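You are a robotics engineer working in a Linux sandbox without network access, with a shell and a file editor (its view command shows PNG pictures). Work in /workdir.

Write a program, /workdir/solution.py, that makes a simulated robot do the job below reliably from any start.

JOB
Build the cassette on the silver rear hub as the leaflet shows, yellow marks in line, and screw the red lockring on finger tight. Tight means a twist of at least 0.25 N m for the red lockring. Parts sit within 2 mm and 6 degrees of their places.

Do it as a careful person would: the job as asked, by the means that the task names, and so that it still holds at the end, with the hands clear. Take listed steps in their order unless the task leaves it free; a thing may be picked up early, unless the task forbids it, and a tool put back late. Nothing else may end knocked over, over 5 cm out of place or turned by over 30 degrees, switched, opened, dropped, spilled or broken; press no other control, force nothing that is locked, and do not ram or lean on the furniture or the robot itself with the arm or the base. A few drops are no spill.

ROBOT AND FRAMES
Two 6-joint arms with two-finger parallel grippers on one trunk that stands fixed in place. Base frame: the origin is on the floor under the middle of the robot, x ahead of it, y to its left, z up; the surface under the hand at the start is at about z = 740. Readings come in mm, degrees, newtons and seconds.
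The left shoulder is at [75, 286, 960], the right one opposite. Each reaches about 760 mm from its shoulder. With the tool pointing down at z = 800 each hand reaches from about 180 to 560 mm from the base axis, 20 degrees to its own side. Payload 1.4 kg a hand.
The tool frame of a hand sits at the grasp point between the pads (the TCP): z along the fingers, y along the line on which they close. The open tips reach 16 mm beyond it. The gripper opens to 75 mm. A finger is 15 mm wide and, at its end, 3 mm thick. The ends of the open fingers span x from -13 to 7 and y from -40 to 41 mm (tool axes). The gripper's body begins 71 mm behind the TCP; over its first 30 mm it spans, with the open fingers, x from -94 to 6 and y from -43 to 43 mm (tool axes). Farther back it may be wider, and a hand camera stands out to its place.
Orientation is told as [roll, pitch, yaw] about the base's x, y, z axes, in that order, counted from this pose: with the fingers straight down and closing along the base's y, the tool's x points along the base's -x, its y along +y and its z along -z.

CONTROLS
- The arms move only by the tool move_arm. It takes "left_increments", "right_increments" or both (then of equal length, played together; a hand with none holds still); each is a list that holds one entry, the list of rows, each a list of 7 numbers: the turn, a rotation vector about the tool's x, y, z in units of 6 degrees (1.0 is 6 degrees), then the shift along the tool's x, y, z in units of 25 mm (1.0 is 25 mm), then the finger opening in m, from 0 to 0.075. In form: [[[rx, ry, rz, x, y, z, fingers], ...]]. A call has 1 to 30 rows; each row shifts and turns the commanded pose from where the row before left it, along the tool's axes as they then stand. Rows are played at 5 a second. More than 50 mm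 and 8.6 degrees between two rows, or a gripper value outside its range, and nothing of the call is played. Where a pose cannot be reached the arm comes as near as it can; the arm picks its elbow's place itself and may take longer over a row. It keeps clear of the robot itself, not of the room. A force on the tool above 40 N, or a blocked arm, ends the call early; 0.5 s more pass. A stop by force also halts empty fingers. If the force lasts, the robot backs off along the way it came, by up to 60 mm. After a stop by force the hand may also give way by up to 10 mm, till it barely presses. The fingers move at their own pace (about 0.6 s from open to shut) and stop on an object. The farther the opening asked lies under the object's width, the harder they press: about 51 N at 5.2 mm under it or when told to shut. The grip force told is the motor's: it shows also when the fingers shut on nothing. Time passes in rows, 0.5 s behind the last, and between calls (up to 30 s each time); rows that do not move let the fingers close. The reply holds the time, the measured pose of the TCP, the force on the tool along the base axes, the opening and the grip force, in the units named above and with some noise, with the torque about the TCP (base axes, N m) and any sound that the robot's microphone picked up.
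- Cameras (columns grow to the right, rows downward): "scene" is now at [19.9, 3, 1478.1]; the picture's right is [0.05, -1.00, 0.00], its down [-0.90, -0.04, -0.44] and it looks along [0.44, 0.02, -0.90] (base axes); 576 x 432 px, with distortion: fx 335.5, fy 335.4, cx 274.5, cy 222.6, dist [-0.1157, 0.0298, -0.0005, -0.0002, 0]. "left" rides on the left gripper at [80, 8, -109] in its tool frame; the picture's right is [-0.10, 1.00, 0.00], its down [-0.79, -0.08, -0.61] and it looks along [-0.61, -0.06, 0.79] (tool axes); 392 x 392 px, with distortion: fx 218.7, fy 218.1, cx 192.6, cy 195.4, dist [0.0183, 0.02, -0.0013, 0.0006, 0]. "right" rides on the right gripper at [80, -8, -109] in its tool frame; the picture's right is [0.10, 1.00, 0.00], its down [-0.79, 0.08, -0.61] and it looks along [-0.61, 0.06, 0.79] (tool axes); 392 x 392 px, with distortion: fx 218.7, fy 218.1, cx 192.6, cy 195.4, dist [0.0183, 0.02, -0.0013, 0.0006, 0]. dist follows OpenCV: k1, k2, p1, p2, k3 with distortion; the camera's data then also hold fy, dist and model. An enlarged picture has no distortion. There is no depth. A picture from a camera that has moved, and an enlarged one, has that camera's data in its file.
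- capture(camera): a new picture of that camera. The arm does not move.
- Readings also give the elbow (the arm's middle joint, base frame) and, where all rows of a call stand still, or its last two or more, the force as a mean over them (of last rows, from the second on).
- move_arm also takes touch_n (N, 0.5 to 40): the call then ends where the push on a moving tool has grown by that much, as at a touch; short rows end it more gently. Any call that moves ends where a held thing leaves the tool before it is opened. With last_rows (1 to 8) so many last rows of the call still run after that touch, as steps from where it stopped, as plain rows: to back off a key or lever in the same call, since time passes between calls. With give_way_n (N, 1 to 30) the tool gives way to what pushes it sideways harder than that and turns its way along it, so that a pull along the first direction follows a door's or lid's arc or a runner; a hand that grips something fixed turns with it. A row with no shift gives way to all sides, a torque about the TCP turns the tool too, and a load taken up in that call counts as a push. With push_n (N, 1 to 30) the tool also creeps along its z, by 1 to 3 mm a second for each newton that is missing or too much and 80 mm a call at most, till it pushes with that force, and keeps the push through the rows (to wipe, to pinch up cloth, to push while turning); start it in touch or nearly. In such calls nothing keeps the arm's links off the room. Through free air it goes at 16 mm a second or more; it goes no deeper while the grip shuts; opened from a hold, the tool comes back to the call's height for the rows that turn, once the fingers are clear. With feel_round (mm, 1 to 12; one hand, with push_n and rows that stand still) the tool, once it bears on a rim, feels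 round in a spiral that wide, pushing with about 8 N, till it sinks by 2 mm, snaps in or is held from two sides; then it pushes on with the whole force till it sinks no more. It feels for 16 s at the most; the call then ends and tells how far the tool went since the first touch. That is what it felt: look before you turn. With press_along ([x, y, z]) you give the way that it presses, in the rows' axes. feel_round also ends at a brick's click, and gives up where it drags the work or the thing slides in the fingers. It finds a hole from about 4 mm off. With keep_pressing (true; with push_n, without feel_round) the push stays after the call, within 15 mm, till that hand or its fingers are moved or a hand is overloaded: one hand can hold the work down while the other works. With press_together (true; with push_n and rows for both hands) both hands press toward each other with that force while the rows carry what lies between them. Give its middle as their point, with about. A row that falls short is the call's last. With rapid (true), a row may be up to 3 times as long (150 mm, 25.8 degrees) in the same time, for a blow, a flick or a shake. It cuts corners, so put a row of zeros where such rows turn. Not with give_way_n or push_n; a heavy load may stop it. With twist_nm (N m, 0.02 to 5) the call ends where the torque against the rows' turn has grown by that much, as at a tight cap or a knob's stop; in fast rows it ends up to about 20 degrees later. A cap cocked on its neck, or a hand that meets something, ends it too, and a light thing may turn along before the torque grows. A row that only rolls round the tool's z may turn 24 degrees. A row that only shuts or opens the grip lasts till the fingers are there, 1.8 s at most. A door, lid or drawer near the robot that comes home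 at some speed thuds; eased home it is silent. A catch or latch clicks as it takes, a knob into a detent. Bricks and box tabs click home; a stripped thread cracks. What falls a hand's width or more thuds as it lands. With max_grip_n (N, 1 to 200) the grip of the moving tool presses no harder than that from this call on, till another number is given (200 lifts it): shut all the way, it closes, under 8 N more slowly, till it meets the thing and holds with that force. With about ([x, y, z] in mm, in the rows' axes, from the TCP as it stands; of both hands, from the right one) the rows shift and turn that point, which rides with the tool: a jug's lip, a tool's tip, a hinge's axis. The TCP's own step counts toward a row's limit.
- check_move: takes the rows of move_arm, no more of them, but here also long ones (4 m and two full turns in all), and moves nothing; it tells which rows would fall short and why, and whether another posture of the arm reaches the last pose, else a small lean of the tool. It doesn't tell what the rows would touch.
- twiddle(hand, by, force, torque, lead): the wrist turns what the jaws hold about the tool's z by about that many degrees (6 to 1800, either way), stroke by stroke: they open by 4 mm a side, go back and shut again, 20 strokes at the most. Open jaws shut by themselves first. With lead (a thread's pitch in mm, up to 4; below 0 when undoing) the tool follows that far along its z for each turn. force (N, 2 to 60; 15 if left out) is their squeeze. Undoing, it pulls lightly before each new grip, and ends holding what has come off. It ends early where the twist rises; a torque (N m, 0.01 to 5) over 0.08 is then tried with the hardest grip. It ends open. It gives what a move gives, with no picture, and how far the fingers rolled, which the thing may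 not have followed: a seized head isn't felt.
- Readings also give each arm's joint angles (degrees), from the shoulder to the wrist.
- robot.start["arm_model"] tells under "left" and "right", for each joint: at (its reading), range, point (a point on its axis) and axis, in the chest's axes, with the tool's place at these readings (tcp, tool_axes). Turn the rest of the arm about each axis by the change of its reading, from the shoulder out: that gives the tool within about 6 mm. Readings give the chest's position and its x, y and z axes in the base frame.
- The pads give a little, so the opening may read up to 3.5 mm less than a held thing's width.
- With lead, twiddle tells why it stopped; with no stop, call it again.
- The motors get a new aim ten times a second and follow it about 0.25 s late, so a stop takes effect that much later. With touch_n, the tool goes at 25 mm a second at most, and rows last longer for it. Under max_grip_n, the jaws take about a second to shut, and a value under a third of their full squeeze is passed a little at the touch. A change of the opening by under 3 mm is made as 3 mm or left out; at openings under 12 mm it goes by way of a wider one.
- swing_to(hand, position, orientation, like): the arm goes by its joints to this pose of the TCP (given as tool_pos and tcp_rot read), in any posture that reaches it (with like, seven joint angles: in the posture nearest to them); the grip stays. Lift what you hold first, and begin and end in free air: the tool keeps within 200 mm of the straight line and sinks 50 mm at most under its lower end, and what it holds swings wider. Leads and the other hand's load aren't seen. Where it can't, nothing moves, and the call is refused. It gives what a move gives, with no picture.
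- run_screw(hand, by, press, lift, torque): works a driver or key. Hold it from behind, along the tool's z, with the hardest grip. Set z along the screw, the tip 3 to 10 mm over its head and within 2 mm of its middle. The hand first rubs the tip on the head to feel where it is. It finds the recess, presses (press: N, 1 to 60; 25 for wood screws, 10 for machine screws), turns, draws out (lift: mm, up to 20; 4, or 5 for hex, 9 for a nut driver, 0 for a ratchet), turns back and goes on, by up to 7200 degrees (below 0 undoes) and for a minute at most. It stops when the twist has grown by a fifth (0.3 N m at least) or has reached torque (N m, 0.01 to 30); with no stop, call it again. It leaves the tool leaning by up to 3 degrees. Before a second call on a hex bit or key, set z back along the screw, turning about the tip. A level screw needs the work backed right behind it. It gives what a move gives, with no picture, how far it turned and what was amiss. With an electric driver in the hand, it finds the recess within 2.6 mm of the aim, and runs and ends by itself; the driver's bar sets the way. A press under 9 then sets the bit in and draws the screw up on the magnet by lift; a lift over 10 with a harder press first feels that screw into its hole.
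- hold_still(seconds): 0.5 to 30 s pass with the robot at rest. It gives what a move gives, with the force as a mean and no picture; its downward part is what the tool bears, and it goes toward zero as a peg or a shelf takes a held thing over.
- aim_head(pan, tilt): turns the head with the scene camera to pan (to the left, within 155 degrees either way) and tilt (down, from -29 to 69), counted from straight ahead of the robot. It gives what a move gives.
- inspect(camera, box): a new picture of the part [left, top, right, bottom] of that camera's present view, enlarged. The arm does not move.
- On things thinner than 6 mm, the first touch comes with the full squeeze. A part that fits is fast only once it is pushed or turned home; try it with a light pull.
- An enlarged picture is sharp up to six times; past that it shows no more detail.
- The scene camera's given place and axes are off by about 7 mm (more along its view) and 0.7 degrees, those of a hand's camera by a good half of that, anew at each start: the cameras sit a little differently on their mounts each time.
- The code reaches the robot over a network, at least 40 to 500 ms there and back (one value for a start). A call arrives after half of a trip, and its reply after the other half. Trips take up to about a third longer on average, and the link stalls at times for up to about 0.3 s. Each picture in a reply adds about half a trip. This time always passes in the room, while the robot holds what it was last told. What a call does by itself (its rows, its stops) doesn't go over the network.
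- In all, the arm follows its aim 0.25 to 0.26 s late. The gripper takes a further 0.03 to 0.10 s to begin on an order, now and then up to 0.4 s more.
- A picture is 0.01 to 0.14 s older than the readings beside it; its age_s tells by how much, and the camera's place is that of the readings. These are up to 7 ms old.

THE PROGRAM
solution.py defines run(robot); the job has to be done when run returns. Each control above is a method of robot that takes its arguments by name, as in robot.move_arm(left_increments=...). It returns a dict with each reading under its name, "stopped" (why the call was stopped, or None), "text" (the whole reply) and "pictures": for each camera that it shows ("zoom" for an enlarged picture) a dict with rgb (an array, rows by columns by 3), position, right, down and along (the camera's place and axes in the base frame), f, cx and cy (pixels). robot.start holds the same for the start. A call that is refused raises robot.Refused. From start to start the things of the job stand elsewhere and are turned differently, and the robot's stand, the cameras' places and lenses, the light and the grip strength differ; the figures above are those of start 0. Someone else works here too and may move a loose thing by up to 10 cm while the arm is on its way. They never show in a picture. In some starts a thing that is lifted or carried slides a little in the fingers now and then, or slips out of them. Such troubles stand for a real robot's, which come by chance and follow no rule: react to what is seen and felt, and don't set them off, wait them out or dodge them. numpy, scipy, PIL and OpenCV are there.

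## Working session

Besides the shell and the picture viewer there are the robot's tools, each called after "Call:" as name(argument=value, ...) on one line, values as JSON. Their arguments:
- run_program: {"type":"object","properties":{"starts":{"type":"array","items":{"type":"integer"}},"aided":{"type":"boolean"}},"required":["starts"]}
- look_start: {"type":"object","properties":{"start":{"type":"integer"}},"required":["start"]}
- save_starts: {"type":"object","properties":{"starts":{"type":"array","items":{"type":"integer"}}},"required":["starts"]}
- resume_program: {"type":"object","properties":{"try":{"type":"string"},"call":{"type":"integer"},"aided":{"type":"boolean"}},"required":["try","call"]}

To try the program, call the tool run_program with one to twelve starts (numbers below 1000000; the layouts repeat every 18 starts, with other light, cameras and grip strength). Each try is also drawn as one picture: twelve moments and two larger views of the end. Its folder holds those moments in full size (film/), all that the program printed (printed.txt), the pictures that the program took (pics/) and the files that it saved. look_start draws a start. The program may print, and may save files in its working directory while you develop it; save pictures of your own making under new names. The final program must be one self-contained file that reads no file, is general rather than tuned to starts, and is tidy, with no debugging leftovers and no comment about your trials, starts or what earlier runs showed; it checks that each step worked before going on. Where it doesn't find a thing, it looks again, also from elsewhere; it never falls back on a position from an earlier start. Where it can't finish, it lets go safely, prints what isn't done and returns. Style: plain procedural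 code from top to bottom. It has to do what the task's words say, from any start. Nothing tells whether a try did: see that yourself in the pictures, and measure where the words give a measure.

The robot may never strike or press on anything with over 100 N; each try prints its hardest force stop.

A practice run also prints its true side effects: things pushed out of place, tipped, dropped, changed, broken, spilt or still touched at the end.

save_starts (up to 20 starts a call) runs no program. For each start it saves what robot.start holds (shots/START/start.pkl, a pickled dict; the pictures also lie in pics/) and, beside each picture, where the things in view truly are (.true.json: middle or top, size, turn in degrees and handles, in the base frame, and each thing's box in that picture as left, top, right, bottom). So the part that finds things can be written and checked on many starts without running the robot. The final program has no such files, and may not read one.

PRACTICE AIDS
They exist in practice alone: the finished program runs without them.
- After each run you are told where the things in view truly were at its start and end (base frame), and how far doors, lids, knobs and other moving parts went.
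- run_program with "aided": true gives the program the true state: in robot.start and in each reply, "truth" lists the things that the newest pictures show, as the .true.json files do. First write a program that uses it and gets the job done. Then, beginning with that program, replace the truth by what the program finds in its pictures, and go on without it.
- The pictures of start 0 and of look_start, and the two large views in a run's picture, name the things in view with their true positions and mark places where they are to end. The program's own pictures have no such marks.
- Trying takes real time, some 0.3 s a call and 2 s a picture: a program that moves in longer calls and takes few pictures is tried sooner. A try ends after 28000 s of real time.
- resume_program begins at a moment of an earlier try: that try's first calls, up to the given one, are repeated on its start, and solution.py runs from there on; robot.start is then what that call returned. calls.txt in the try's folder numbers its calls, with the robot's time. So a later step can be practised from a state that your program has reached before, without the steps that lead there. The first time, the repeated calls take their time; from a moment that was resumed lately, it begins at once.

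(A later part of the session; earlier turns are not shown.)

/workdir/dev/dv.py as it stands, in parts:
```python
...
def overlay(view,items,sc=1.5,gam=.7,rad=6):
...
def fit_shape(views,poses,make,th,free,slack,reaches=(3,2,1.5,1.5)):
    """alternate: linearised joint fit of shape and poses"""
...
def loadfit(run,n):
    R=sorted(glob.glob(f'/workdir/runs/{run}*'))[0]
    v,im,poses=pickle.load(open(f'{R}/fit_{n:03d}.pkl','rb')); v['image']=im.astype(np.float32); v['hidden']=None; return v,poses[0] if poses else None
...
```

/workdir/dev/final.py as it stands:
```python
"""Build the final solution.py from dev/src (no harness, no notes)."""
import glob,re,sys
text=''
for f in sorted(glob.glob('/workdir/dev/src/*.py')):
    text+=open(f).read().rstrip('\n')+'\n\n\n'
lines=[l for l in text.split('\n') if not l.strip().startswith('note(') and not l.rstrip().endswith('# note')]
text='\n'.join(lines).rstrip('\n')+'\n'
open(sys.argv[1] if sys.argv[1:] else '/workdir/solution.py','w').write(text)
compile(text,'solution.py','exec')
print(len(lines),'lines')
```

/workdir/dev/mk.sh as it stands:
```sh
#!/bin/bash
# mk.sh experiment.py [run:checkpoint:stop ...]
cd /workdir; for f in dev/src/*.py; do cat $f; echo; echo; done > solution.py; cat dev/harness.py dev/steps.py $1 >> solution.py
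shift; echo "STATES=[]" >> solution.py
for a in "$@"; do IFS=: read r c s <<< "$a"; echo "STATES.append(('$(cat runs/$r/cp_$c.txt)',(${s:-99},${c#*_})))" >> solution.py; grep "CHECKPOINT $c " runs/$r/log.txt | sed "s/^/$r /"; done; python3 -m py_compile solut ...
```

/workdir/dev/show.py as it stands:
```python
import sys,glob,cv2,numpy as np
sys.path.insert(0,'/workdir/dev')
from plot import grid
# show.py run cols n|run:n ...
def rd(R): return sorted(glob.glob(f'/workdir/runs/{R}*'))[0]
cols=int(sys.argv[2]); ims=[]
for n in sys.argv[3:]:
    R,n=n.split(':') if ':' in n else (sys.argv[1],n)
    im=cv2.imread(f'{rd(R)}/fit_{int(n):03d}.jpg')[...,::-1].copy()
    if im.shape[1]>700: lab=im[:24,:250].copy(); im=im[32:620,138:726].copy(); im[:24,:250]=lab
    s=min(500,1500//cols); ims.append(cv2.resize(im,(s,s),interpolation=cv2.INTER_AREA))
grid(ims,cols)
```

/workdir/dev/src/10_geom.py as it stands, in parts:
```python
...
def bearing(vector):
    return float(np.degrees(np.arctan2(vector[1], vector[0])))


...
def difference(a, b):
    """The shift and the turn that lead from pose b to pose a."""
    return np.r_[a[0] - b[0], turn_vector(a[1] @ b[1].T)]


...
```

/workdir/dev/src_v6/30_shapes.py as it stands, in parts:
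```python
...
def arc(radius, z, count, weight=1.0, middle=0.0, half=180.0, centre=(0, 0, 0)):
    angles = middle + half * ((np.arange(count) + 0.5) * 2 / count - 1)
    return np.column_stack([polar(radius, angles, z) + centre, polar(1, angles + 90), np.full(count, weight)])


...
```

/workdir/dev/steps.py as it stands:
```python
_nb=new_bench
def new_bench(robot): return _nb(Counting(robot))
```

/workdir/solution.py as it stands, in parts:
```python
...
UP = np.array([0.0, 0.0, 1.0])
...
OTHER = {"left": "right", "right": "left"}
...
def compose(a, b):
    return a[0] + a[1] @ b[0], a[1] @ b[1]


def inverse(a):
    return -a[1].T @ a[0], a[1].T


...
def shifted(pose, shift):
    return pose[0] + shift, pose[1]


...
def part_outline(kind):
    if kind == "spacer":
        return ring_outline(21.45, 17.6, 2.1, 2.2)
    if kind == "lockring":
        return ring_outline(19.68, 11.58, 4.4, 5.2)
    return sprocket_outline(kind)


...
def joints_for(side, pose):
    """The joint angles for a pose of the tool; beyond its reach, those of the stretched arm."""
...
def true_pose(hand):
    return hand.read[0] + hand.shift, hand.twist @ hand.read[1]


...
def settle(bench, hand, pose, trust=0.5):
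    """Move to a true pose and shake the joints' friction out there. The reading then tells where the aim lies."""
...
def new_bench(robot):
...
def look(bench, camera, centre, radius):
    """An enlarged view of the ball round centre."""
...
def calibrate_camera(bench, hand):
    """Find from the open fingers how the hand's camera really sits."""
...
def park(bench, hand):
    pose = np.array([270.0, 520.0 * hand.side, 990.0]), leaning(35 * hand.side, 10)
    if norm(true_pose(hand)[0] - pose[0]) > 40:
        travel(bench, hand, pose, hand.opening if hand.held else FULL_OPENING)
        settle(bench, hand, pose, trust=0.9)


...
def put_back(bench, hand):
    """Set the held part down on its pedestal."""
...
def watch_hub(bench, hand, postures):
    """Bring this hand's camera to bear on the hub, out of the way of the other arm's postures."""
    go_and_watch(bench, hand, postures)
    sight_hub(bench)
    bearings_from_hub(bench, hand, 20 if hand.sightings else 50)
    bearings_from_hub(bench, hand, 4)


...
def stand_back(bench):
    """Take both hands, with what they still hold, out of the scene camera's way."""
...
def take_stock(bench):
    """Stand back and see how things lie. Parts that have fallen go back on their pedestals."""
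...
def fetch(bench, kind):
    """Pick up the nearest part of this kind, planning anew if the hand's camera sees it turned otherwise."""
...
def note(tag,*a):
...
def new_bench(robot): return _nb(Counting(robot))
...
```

View /workdir/pics/a.png

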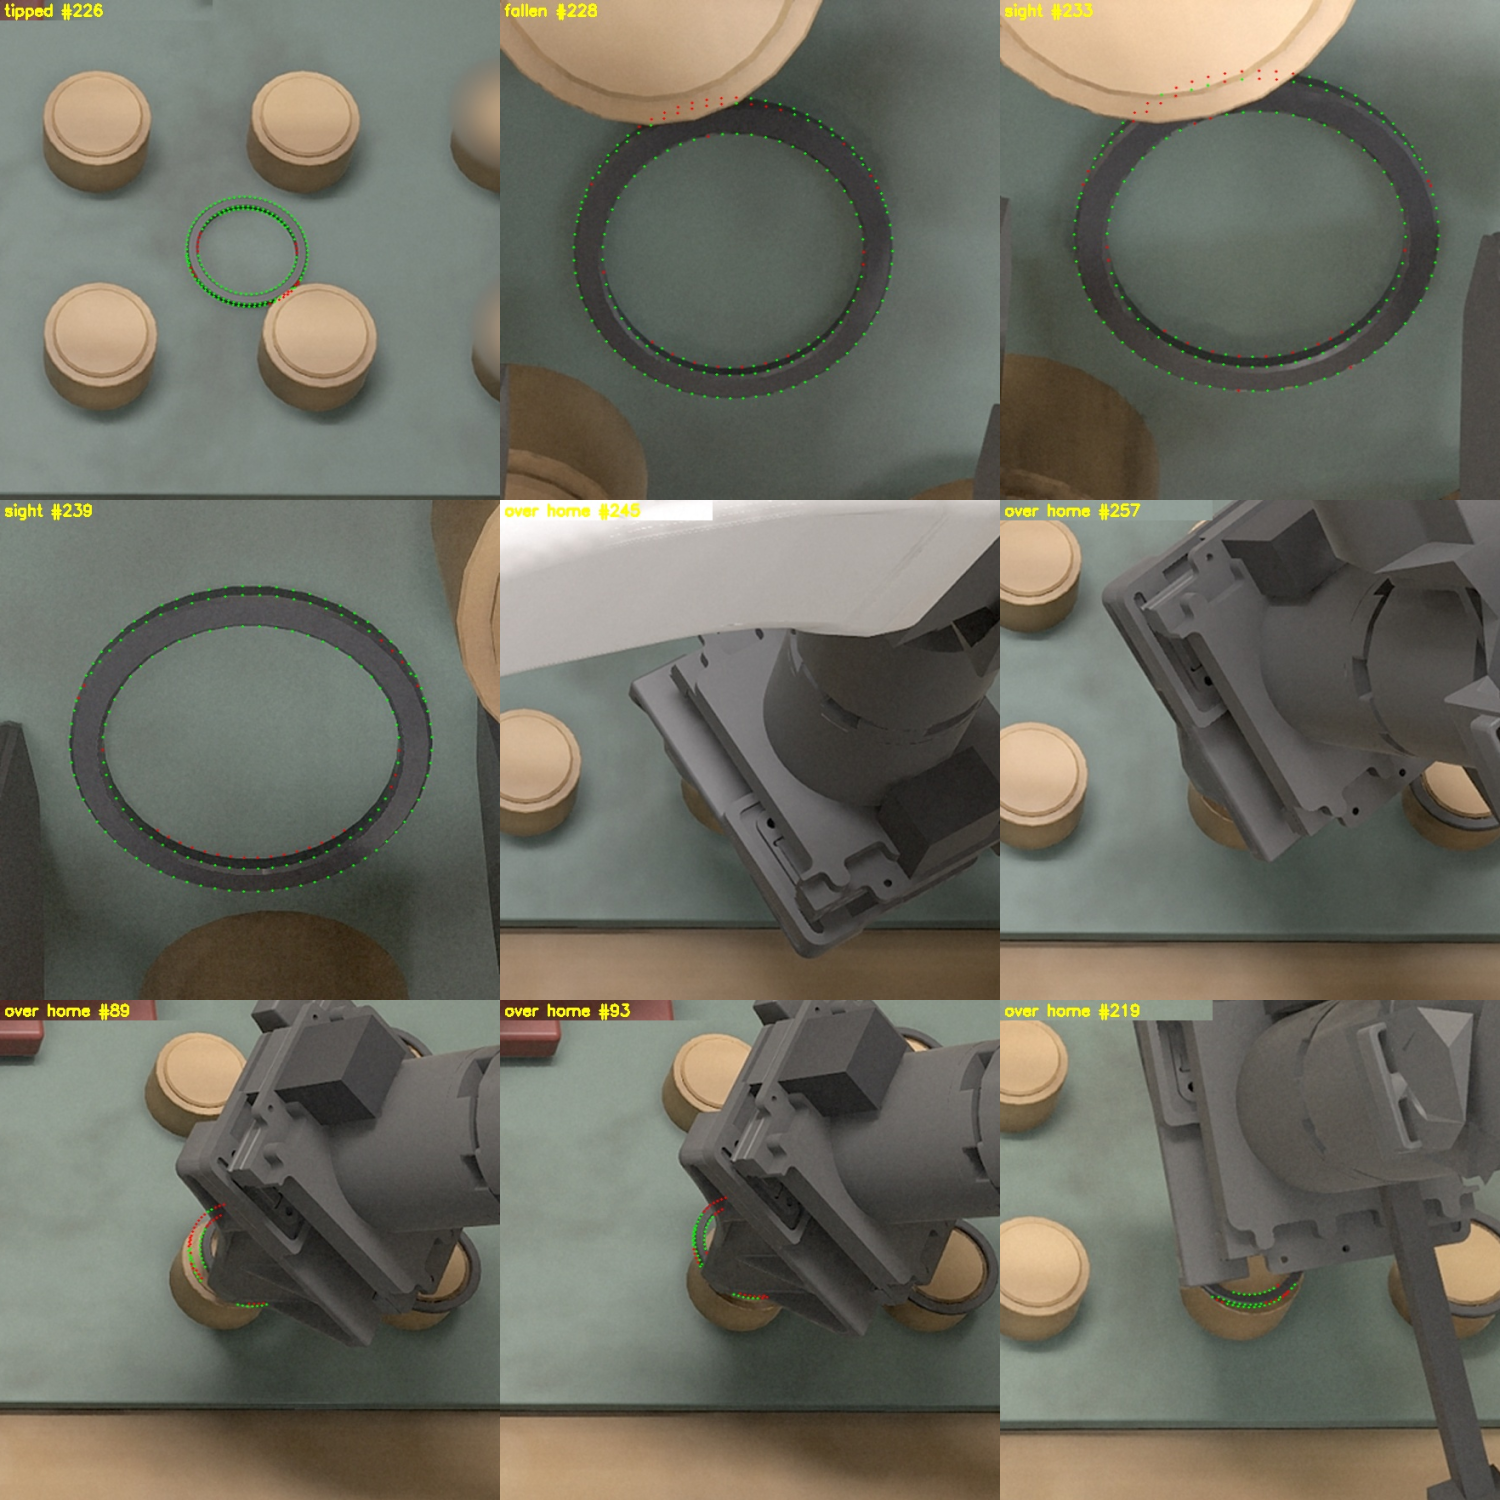

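```bash
cd /workdir; f() { awk -v a=$2 -v b=$3 '{n=substr($1,2)+0; if(n>=a && n<=b) print}' runs/051_start$1/log.txt | grep -Ev "settled|found|mark|tier|cassette job" | sed 's/  */ /g;s/\[ /[/g;s/ \]/]/g'| cut -c1-150; }; echo 93; f 93 110 122; echo 106; f 106 268 274; f 106 308 318; echo 96; f 96 669 705; echo 102; grep -A40 "DROP 17" runs/051_start102/log.txt | grep -Ev "settled|found|mark|tier|cassette job|CHECK" | sed 's/  */ /g;s/\[ /[/g;s/ \]/]/g'| cut -c1-150 | head -24; cat dev/dv.py
```

```text
93
[110 145s] fallen #17 0.86 [-0.3 -1.1 -1.1 -0.2 0. 0.1]
[112 152s] sight #18 0.84 [-0.5 1. 0.2 0. -0. 0.2]
[112 152s] close_in [-1.7 2.7 -1.7 0. -0. 0.3]
[114 156s] sight #19 0.84 [-0. 0.4 0.2 -0. -0. -0.]
[114 156s] close_in [0.8 0.1 1.5 -0. -0.3 0.]
[116 160s] sight #20 0.84 [-0.2 0.6 -0.2 0. 0. 0.1]
[116 160s] sunk [-2.5 1.5 -3.7 -0.1 0.4 0.3]
[118 164s] sight #21 0.83 [0.1 0.3 -0.1 0. -0. -0.]
[118 164s] sunk [-2.5 1.7 -3.5 0.1 0.5 0.2]
[120 167s] sight #22 0.83 [3. -0.3 0.1 1.3 3.3 -0.8]
[120 167s] sunk [-2.4 1.3 -0.5 2. 4.2 -0.5]
[121 170s] fallen grip 0.00 43.21
106
[268 431s] fallen #97 0.59 [-2.8 -0.9 -1.1 -0.1 0.4 -0.1]
[270 437s] sight #98 0.49 [0.4 0. 0.6 0. 0.1 -0.1]
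[270 437s] close_in [0.2 1.6 1. 0.6 0.2 -0.1]
[272 441s] sight #99 0.46 [-0.2 -0.5 -0.2 0. 0. -0.]
[272 441s] sunk [2.6 0.7 -3.5 0.4 -0.6 0.2]
[273 443s] fallen grip 0.00 4.89
[308 474s] fallen #101 0.81 [-1.9 -1.7 -0.6 -0.5 0.1 0.1]
[310 481s] sight #102 0.74 [-0.1 -0.4 0.4 -0.5 -0.7 0.8]
[310 481s] close_in [-0.7 0.4 -0. -0.4 -0.8 0.8]
[312 485s] sight #103 0.72 [-0.2 -1.2 -0.4 -0.3 -0.1 0.2]
[312 485s] sunk [-1.7 -5.2 -6.2 -1. 0.3 0.]
[314 489s] sight #104 0.76 [0.5 -0.7 -0.3 -0.1 0. -0.]
[314 489s] sunk [-1.5 -5.1 -6.2 -1.2 0.6 -0.3]
[316 493s] sight #105 0.74 [-0.2 -0.3 -0.3 -0.5 -0.1 0.3]
[316 493s] sunk [-1.9 -4.9 -6.1 -2. 0.1 -0.1]
[317 495s] fallen grip 0.00 4.89
96
[669 1140s] fallen grip 18.90 20.60
[673 1151s] over home #283 0.23 [9.2 -0.6 0.1 0.5 -1.1 -2.8] [7.5 -1.6 15.9 0.2 -0.8 -3.]
[675 1155s] over home #284 0.22 [9.6 -2.2 0. 0.2 0. -2.9] [7.2 -0.8 8.7 0.1 0.6 -2.9]
[677 1159s] over home #285 0.23 [7.9 -0.8 0.1 0.1 0.2 -3.] [9.1 -1.9 15.2 -0.1 0.2 -3.1]
[679 1163s] over home #286 0.27 [7.2 0.4 0.1 1.4 -0.2 -2.9] [8.7 -0.7 11.8 1.3 -0.3 -3.1]
[681 1168s] over home #287 0.25 [7.3 -0.6 0.1 0.9 0. -3.] [7.6 -0.3 7.5 1. -0.1 -3.1]
102
[745 1369s] DROP 17 4 0.00
[745 1369s] TROUBLE forced drop
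[746 1369s] TRUTH black spacer ring [485.0, -105.0, 865.0] 37.00 180
[746 1369s] TRUTH seventeen-tooth sprocket [509.0, -223.0, 766.0] -80.00 27
[764 1396s] seated #307 0.27 [0.4 -0. 13.2] [-1.4 -11. 0.2]
[778 1396s] tipped #308 0.92 [524.4 -205.9 763.] 27.12
[778 1396s] survey 7 [495.6 -88.5 878.5] -179.20 746.58
[778 1396s] RETRIEVE 17 right [38. 7.6 1.7 1. 11.9 0.] 13.40
[780 1423s] fallen #309 0.83 [1. -0.9 -1. -0.7 -0.2 0.4]
[780 1423s] RETRIEVE 17 right [16.8 4.6 4.3 -1. -11.9 0.] 43.37
[782 1433s] fallen #310 0.91 [1.6 -0.6 -0.8 0.2 -0.2 -0.1]
[782 1433s] RETRIEVE 17 right [28. 16.8 -1.5 1. 11.9 0.] 12.00
[784 1442s] fallen #311 0.78 [-1.7 -2.4 0.9 -0.2 0.1 -0.1]
import sys,glob,json,pickle,time
sys.path.insert(0,'/workdir/dev')
for f in sorted(glob.glob('/workdir/dev/src/*.py')): exec(compile(open(f).read(),f,'exec'))
from plot import panel,grid
from PIL import Image
np.set_printoptions(precision=2,suppress=True,linewidth=180)
def loadpic(f):
    p=json.load(open(f.replace('.png','.json')))
    p={k:(np.array(v) if isinstance(v,list) else v) for k,v in p.items()}
    p['rgb']=np.array(Image.open(f).convert('RGB')); return p
def loadview(f):
    p=loadpic(f); return make_view(p,camera_pose(p))
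def overlay(view,items,sc=1.5,gam=.7,rad=6):
    im=cv2.resize(((view['image']/255.)**gam*255).astype(np.uint8),None,fx=sc,fy=sc,interpolation=cv2.INTER_CUBIC)
    for outline,pose in items:
        P,u,n,w=projected_edges(view,outline,pose)
        if not len(P): continue
        o,s=nearest_edges(view,u,n,1.5)
        for a,b,c in zip(u,o,s):
            cv2.circle(im,tuple(int(round((v+.5)*sc*8-4)) for v in a),rad,(0,255,0) if abs(b)<.8 and c>.3 else (255,0,0),-1,cv2.LINE_AA,3)
    return im
def fit_shape(views,poses,make,th,free,slack,reaches=(3,2,1.5,1.5)):
    """alternate: linearised joint fit of shape and poses"""
    th=dict(th); poses=list(poses)
    for reach in reaches:
        rows=[];nv=len(views);nf=len(free)
        for j,(v,p) in enumerate(zip(views,poses)):
            eye=(v['pose'][0]-p[0])@p[1]; E=make(th)(eye)
            X=E[:,:3]@p[1].T+p[0]; u=project(v,X); t=project(v,X+.01*E[:,3:6]@p[1].T)-u; n=unit(t[:,::-1]*[1,-1]+1e-12)
            ok=in_picture(v,u,3)&(E[:,6]>0)
            o,s=nearest_edges(v,u,n,reach)
            pull=np.column_stack([((project(v,X+d)-u)*n).sum(1)*100 for d in np.eye(3)*.01])
            J=np.zeros((len(X),nf+6*nv)); J[:,nf+6*j:nf+6*j+6]=np.c_[pull,np.radians(np.cross(X-p[0],pull))]
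            for k,key in enumerate(free):
                t2=dict(th);t2[key]+=1e-6; E2=make(t2)(eye)
                J[:,k]=(((E2[:,:3]-E[:,:3])@p[1].T)*pull).sum(1)*1e6
            rows.append(np.c_[J,o,s*E[:,6]][ok])
        A=np.vstack(rows);J,o,w=A[:,:-2],A[:,-2],A[:,-1];x=np.zeros(J.shape[1])
        K=np.diag(np.r_[np.ones(nf)*.3,np.tile(1/np.array(slack,float)**2,nv)])
        for sp in np.geomspace(reach,.4,8):
            W=J.T*(w/(1+((o-J@x)/sp)**2)**1.5); x=np.linalg.solve(W@J+K,W@o)
        for k,key in enumerate(free): th[key]=float(th[key]+x[k])
        poses=[(p[0]+x[nf+6*j:][:3],turn(x[nf+6*j+3:][:3])@p[1]) for j,p in enumerate(poses)]
    print({k:round(v,2) for k,v in th.items()},'share',round(float((w*(abs(o-J@x)<.8)).sum()/w.sum()),2))
    return th,poses
def loadfit(run,n):
    R=sorted(glob.glob(f'/workdir/runs/{run}*'))[0]
    v,im,poses=pickle.load(open(f'{R}/fit_{n:03d}.pkl','rb')); v['image']=im.astype(np.float32); v['hidden']=None; return v,poses[0] if poses else None
def loadcp(run,name):
    import zlib,base64
    R=sorted(glob.glob(f'/workdir/runs/{run}*'))[0]
    return pickle.loads(zlib.decompress(base64.b64decode(open(f'{R}/cp_{name}.txt').read())))[0]
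def note(*a): pass
```

```bash
cd /workdir
cp -r dev/src dev/src_v7; cat > dev/e_ped.py <<'EOF'
def run(robot):
    bench=new_bench(robot)
    stand_back(bench)
    for hand in bench.hands.values(): calibrate_camera(bench,hand)
    take_stock(bench)
    for hand in bench.hands.values():
        other=bench.hands[OTHER[hand.name]]; watch_hub(bench,hand,[joints_for(other.side,other.read)])
    for kind in ['lockring','spacer',11,13,17]:
        bench.grasp=None
        fetch(bench,kind); hand=bench.grasp.hand; home=hand.held.home
        base=compose(home,inverse(hand.held.grip))
        for lift in (60,35,15):
            settle(bench,hand,shifted(base,lift*UP))
            v=look(bench,hand.name,home[0]-10*UP,38)
            note(f'ped {kind} {lift}',v,[(part_outline(kind),home),(part_outline(kind),compose(true_pose(hand),hand.held.grip))])
        park(bench,hand)
        note(f'ped {kind} scene',look(bench,'scene',home[0]-10*UP,38),[(part_outline(kind),home)])
        put_back(bench,hand)
EOF
dev/mk.sh dev/e_ped.py
```

```text
(no output)
```

Call:
run_program(starts=[91])

```text
start 91: the program ran to its end; ended at 454 s after 210 calls; force stops 0; side effects: none; picture: runs/052_start91/film.png
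truly, at the start (base frame, mm): twenty-eight-tooth sprocket middle [500.0, 320.0, 770.0], turned -78.0 degrees; black spacer ring middle [325.0, -130.0, 772.0], turned -90.0 degrees; twenty-four-tooth sprocket middle [505.0, 165.0, 770.0], turned -105.0 degrees; black spacer ring middle [325.0, -205.0, 772.0], turned -90.0 degrees; twenty-one-tooth sprocket middle [340.0, 330.0, 770.0], turned -70.0 degrees; black spacer ring middle [325.0, -280.0, 772.0], turned -90.0 degrees; nineteen-tooth sprocket middle [355.0, 205.0, 770.0], turned -98.0 degrees; black spacer ring middle [410.0, -130.0, 772.0], turned -90.0 degrees; seventeen-tooth sprocket middle [515.0, -145.0, 770.0], turned -76.0 degrees; black spacer ring middle [410.0, -205.0, 772.0], turned -90.0 degrees; fifteen-tooth sprocket middle [340.0, 95.0, 770.0], turned -108.0 degrees; black spacer ring middle [410.0, -280.0, 772.0], turned -90.0 degrees; thirteen-tooth sprocket middle [520.0, -340.0, 770.0], turned -81.0 degrees; eleven-tooth sprocket middle [520.0, -248.0, 771.0], turned -102.0 degrees; red lockring middle [375.0, -355.0, 766.0], turned -90.0 degrees; cassette job board middle [425.0, -5.0, 756.0], turned -90.0 degrees
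truly, at the end (base frame, mm): twenty-eight-tooth sprocket middle [500.0, 320.0, 770.0], turned -78.0 degrees; black spacer ring middle [325.0, -130.0, 772.0], turned -90.0 degrees; twenty-four-tooth sprocket middle [505.0, 165.0, 770.0], turned -105.0 degrees; black spacer ring middle [325.0, -205.0, 772.0], turned -90.0 degrees; twenty-one-tooth sprocket middle [340.0, 330.0, 770.0], turned -70.0 degrees; black spacer ring middle [325.0, -280.0, 772.0], turned -90.0 degrees; nineteen-tooth sprocket middle [355.0, 205.0, 770.0], turned -98.0 degrees; black spacer ring middle [410.0, -129.0, 772.0], turned -90.0 degrees; seventeen-tooth sprocket middle [517.0, -142.0, 771.0], turned -94.0 degrees; black spacer ring middle [410.0, -205.0, 772.0], turned -90.0 degrees; fifteen-tooth sprocket middle [340.0, 95.0, 770.0], turned -108.0 degrees; black spacer ring middle [410.0, -280.0, 772.0], turned -90.0 degrees; thirteen-tooth sprocket middle [520.0, -340.0, 770.0], turned -81.0 degrees; eleven-tooth sprocket middle [521.0, -248.0, 771.0], turned -102.0 degrees; red lockring middle [376.0, -355.0, 766.0], turned -90.0 degrees; silver rear hub middle [485.0, -5.0, 819.0], turned -90.0 degrees
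```

```bash
cd /workdir; grep -E "ped |PART" runs/052_start91/log.txt | cut -c1-80; N=($(grep -E "ped " runs/052_start91/log.txt | sed 's/.*#//')); python3 dev/show.py 052 4 ${N[@]:0:16}
```

```text
[45 56s] PART lockring right [16.2 31.5  0.6  3.5] 0.00 0 65.00
[59 96s] gripped 37.90
[62 102s] ped lockring 60 #14
[64 106s] ped lockring 35 #15
[66 111s] ped lockring 15 #16
[69 119s] ped lockring scene #17
[75 135s] PART spacer right [16.4 32.4  0.5  5.5] 0.00 0 65.00
[89 160s] gripped 41.40
[92 166s] ped spacer 60 #26
[94 171s] ped spacer 35 #27
[96 176s] ped spacer 15 #28
[99 185s] ped spacer scene #29
[107 210s] PART 11 right [16.2 31.   0.5  4.3] 0.00 0 65.00
[119 231s] gripped 47.00
[122 237s] ped 11 60 #37
[124 242s] ped 11 35 #38
[126 246s] ped 11 15 #39
[129 255s] ped 11 scene #40
[135 273s] PART 13 right [16.5 30.6  0.5  5.1] 0.00 0 65.00
[149 298s] gripped 55.10
[152 305s] ped 13 60 #49
[154 309s] ped 13 35 #50
[156 314s] ped 13 15 #51
[159 322s] ped 13 scene #52
[169 354s] PART 17 right [16.2 30.   0.4  6.8] 0.00 0 65.00
[189 392s] gripped 70.40
[192 398s] ped 17 60 #64
[194 403s] ped 17 35 #65
[196 407s] ped 17 15 #66
[199 417s] ped 17 scene #67Traceback (most recent call last):
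  File "/workdir/dev/show.py", line 9, in <module>
    im=cv2.imread(f'{rd(R)}/fit_{int(n):03d}.jpg')[...,::-1].copy()
                                 ~~~^^^
ValueError: invalid literal for int() with base 10: '[59'
```

View /workdir/pics/a.png

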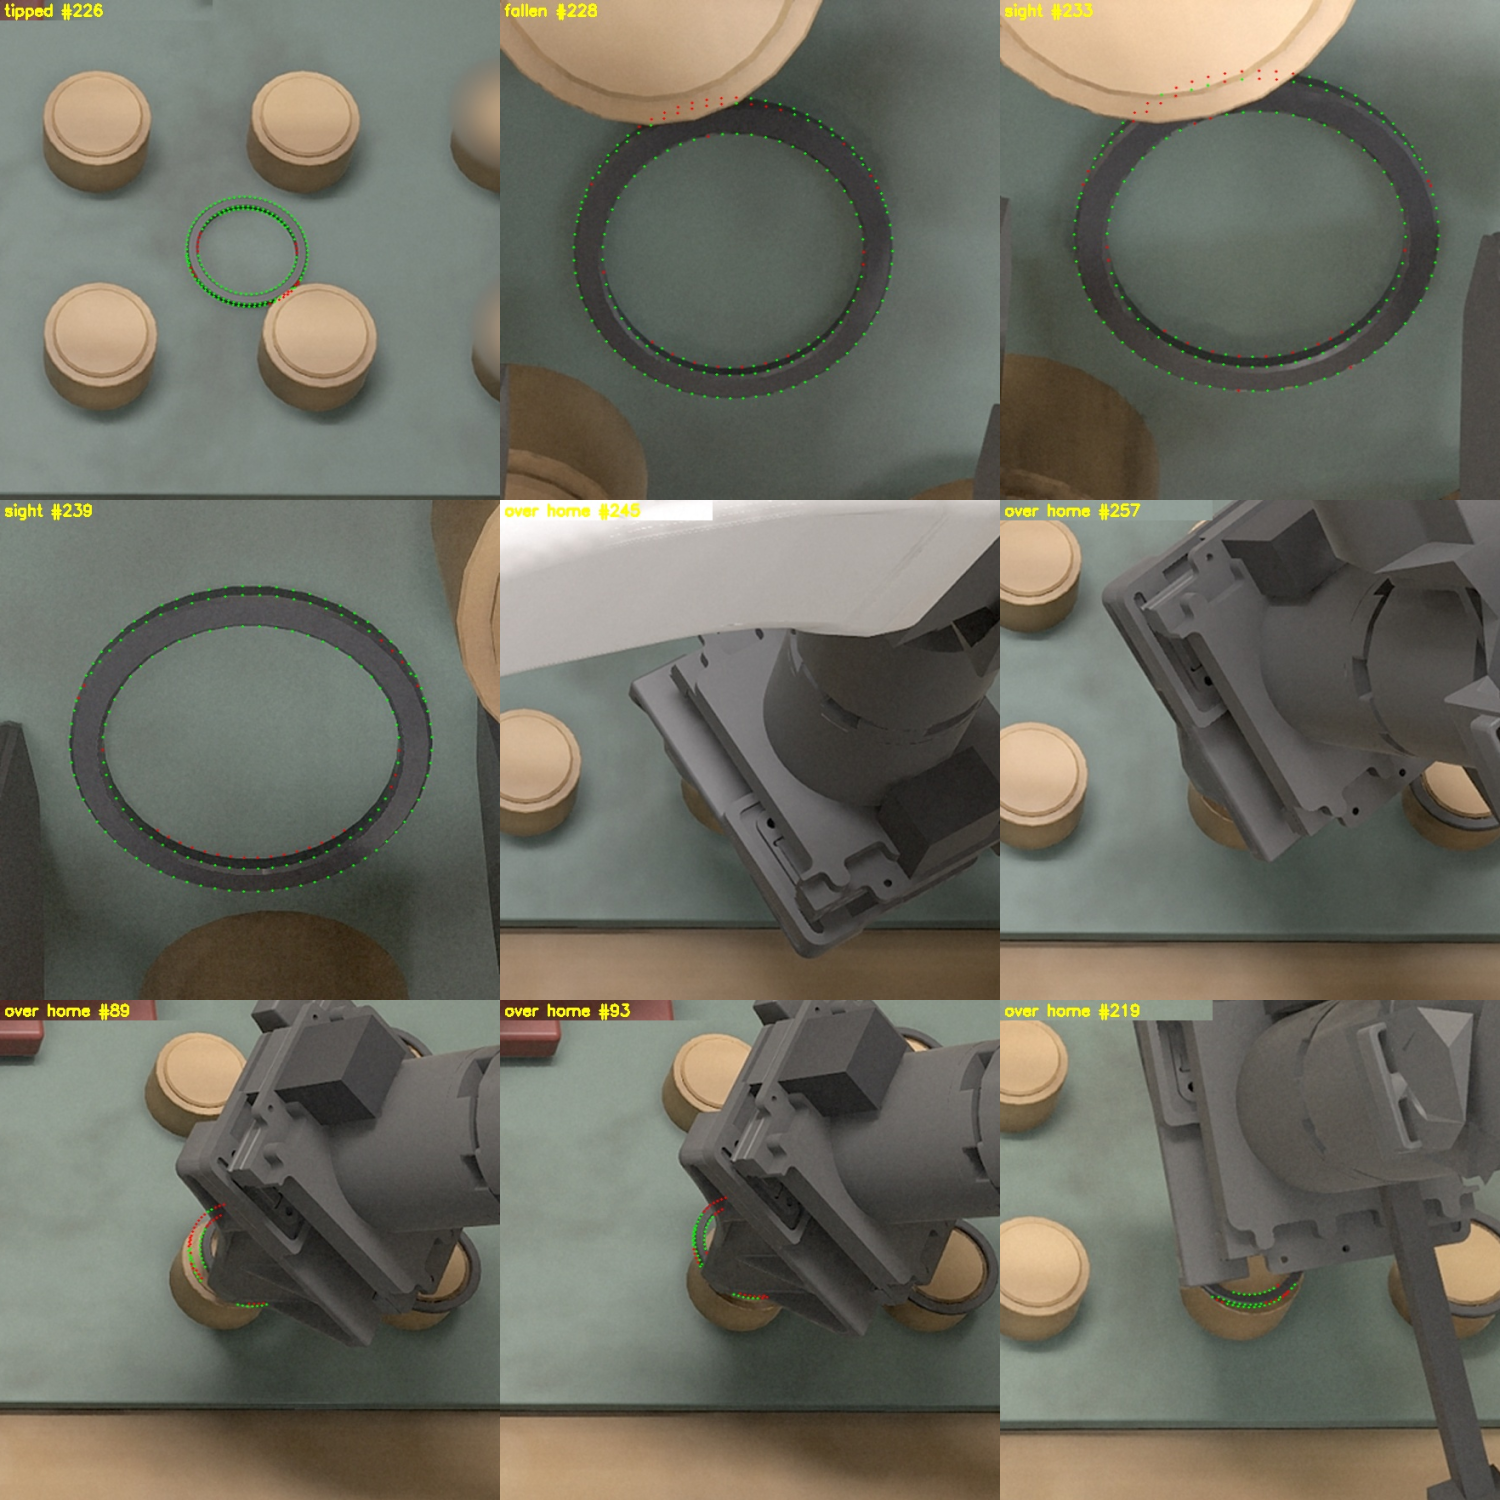

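```bash
cd /workdir; python3 dev/show.py 052 4 14 15 16 17 26 27 28 29 37 38 39 40 64 65 66 67 && python3 -c "
import cv2;im=cv2.imread('pics/a.png');cv2.imwrite('pics/a.png',cv2.resize(im,(1200,1200),interpolation=cv2.INTER_AREA))"
```

```text
(no output)
```

View /workdir/pics/a.png

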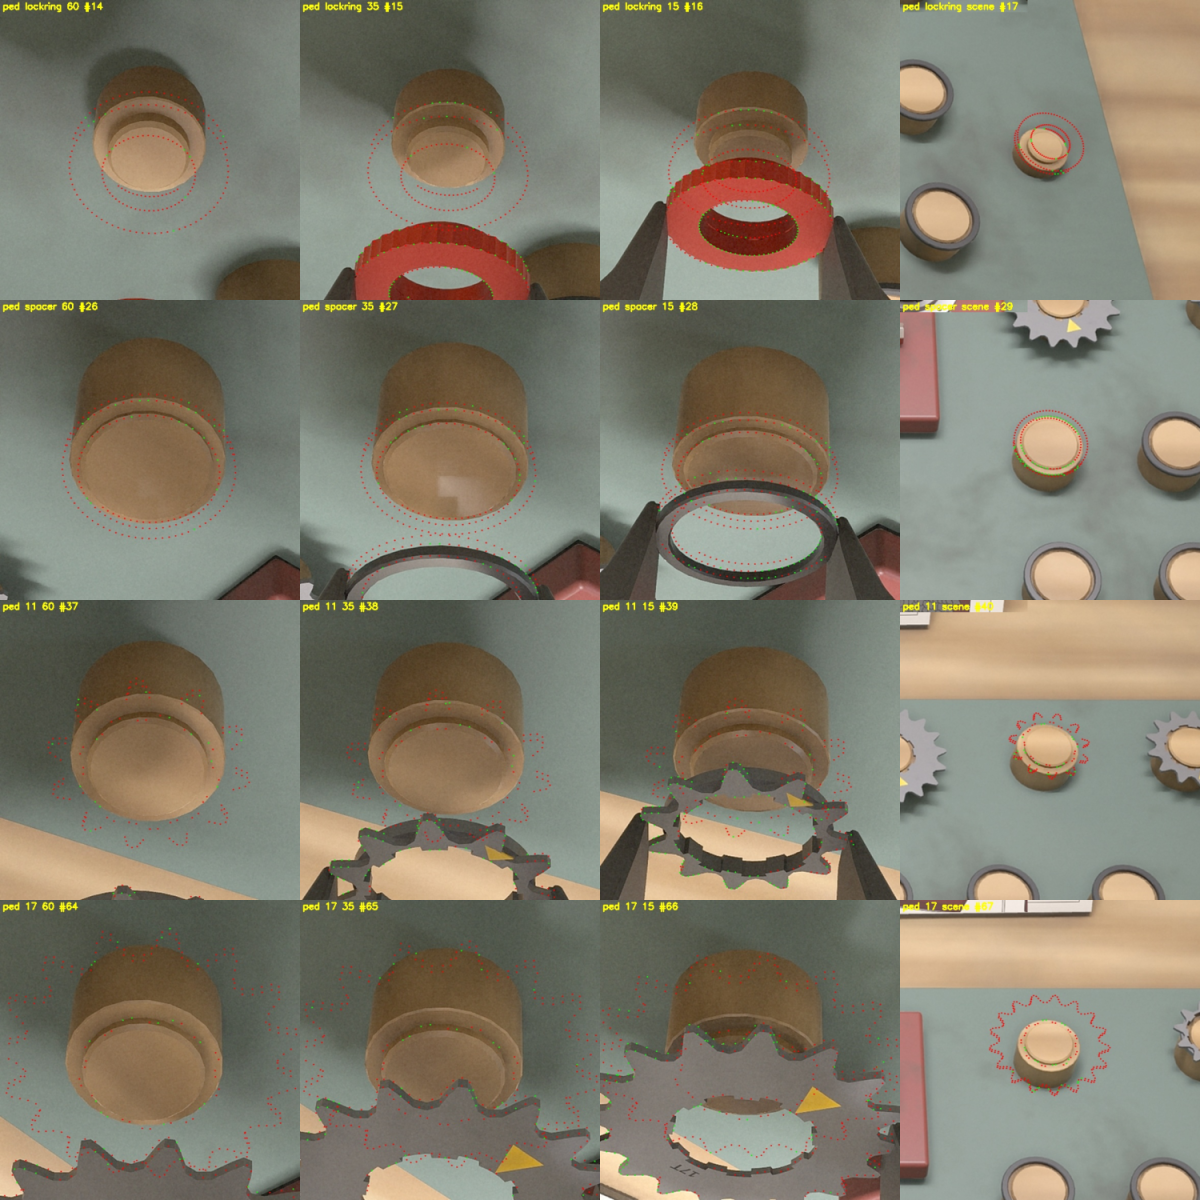

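```bash
cd /workdir; cat > dev/t33.py <<'EOF'
from dv import *
def make(th):
    def outline(eye):
        near=bearing(eye)
        return np.vstack([arc(th['rs'],th['zs'],40),arc(th['rp'],th['zp'],30,1,near,110),arc(th['rp'],th['zb'],20,1,near,60),arc(th['rs'],th['zp'],16,.5,near,60)])
    return outline
ims=[]
for kind,ns,th in [('lockring',(14,15),dict(rs=10,zs=-6,rp=14.5,zp=-10,zb=-22)),('spacer',(26,27),dict(rs=16.5,zs=-1,rp=20,zp=-3,zb=-25)),(11,(37,38),dict(rs=15,zs=-2,rp=19.5,zp=-5,zb=-25)),(13,(49,50),dict(rs=15,zs=0,rp=19.5,zp=-2,zb=-22)),(17,(64,),dict(rs=15,zs=0,rp=19.5,zp=-2,zb=-22))]:
    V,P=zip(*[loadfit('052',n) for n in ns])
    print(kind,end=' ')
    th,poses=fit_shape(V,P,make,th,list(th),[1,1,.1,.2,.2,.1],(8,6,4,3,2,1.5,1.5))
    print([difference(a,b)[:3] for a,b in zip(poses,P)])
    ims.append(cv2.resize(overlay(V[0],[(make(th),poses[0])]),(400,400)))
cv2.imwrite('/workdir/pics/a.png',np.hstack(ims[:4])[...,::-1])
EOF
cd dev; python3 t33.py; cd ..; awk '{n=substr($1,2)+0; if(n>=199) print}' runs/052_start91/log.txt | cut -c1-100; tail -12 runs/052_start91/texts.txt | cut -c1-200
```

```text
lockring {'rs': 10.44, 'zs': -6.94, 'rp': 14.38, 'zp': -10.41, 'zb': -21.91} share 0.89
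[array([ 0.33, -0.08,  0.03]), array([ 0.1 , -0.27, -0.03])]
spacer {'rs': 17.04, 'zs': -1.34, 'rp': 19.47, 'zp': -3.53, 'zb': -25.33} share 0.88
[array([ 0.26, -0.44,  0.04]), array([ 0.19,  0.5 , -0.04])]
11 {'rs': 15.14, 'zs': -2.68, 'rp': 19.46, 'zp': -5.03, 'zb': -24.63} share 0.89
[array([ 0.38, -0.14,  0.01]), array([ 0.05, -0.84, -0.01])]
13 {'rs': 15.18, 'zs': 0.12, 'rp': 19.48, 'zp': -2.25, 'zb': -21.83} share 0.87
[array([ 0.46, -0.95, -0.03]), array([ 0.26, -0.73,  0.03])]
17 {'rs': 15.19, 'zs': -0.22, 'rp': 19.48, 'zp': -2.61, 'zb': -22.22} share 0.93
[array([ 0.89, -1.36, -0.  ])]
[199 417s] ped 17 scene #67
[199 417s] tier 0
[201 427s] settled [-1.4 -1.7 -0.6 -0.4  0.1  0. ]
[202 430s] settled [-0.3 -1.  -1.  -0.2  0.   0.1]
[203 434s] settled [-1.4 -1.  -0.8 -0.2  0.3  0. ]
[204 438s] settled [-0.8 -0.3 -0.2 -0.   0.1  0.1]
[205 442s] settled [-0.8 -0.2 -0.2 -0.   0.1 -0.1]
[206 445s] settled [ 1.  -0.2  1.3  0.2 -0.2  0.2]
[207 449s] settled [ 1.2  0.2  3.3  0.1 -0.4 -0. ]
198  ["right joints allow a turn about the tool's z of: [130.0, -110.0]"]
200  ["right joints allow a turn about the tool's z of: [140.0, -100.0]"]
201  ["right joints allow a turn about the tool's z of: [140.0, -100.0]"]
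202  ["right joints allow a turn about the tool's z of: [140.0, -100.0]"]
203  ["right joints allow a turn about the tool's z of: [140.0, -100.0]"]
204  ["right joints allow a turn about the tool's z of: [140.0, -100.0]"]
205  ["right joints allow a turn about the tool's z of: [140.0, -100.0]"]
206  ["right joints allow a turn about the tool's z of: [140.0, -100.0]"]
207  ["right joints allow a turn about the tool's z of: [140.0, -100.0]"]
208  ["right joints allow a turn about the tool's z of: [140.0, -100.0]"]
209  ["right joints allow a turn about the tool's z of: [140.0, -100.0]"]
210  ["right joints allow a turn about the tool's z of: [140.0, -100.0]"]
```

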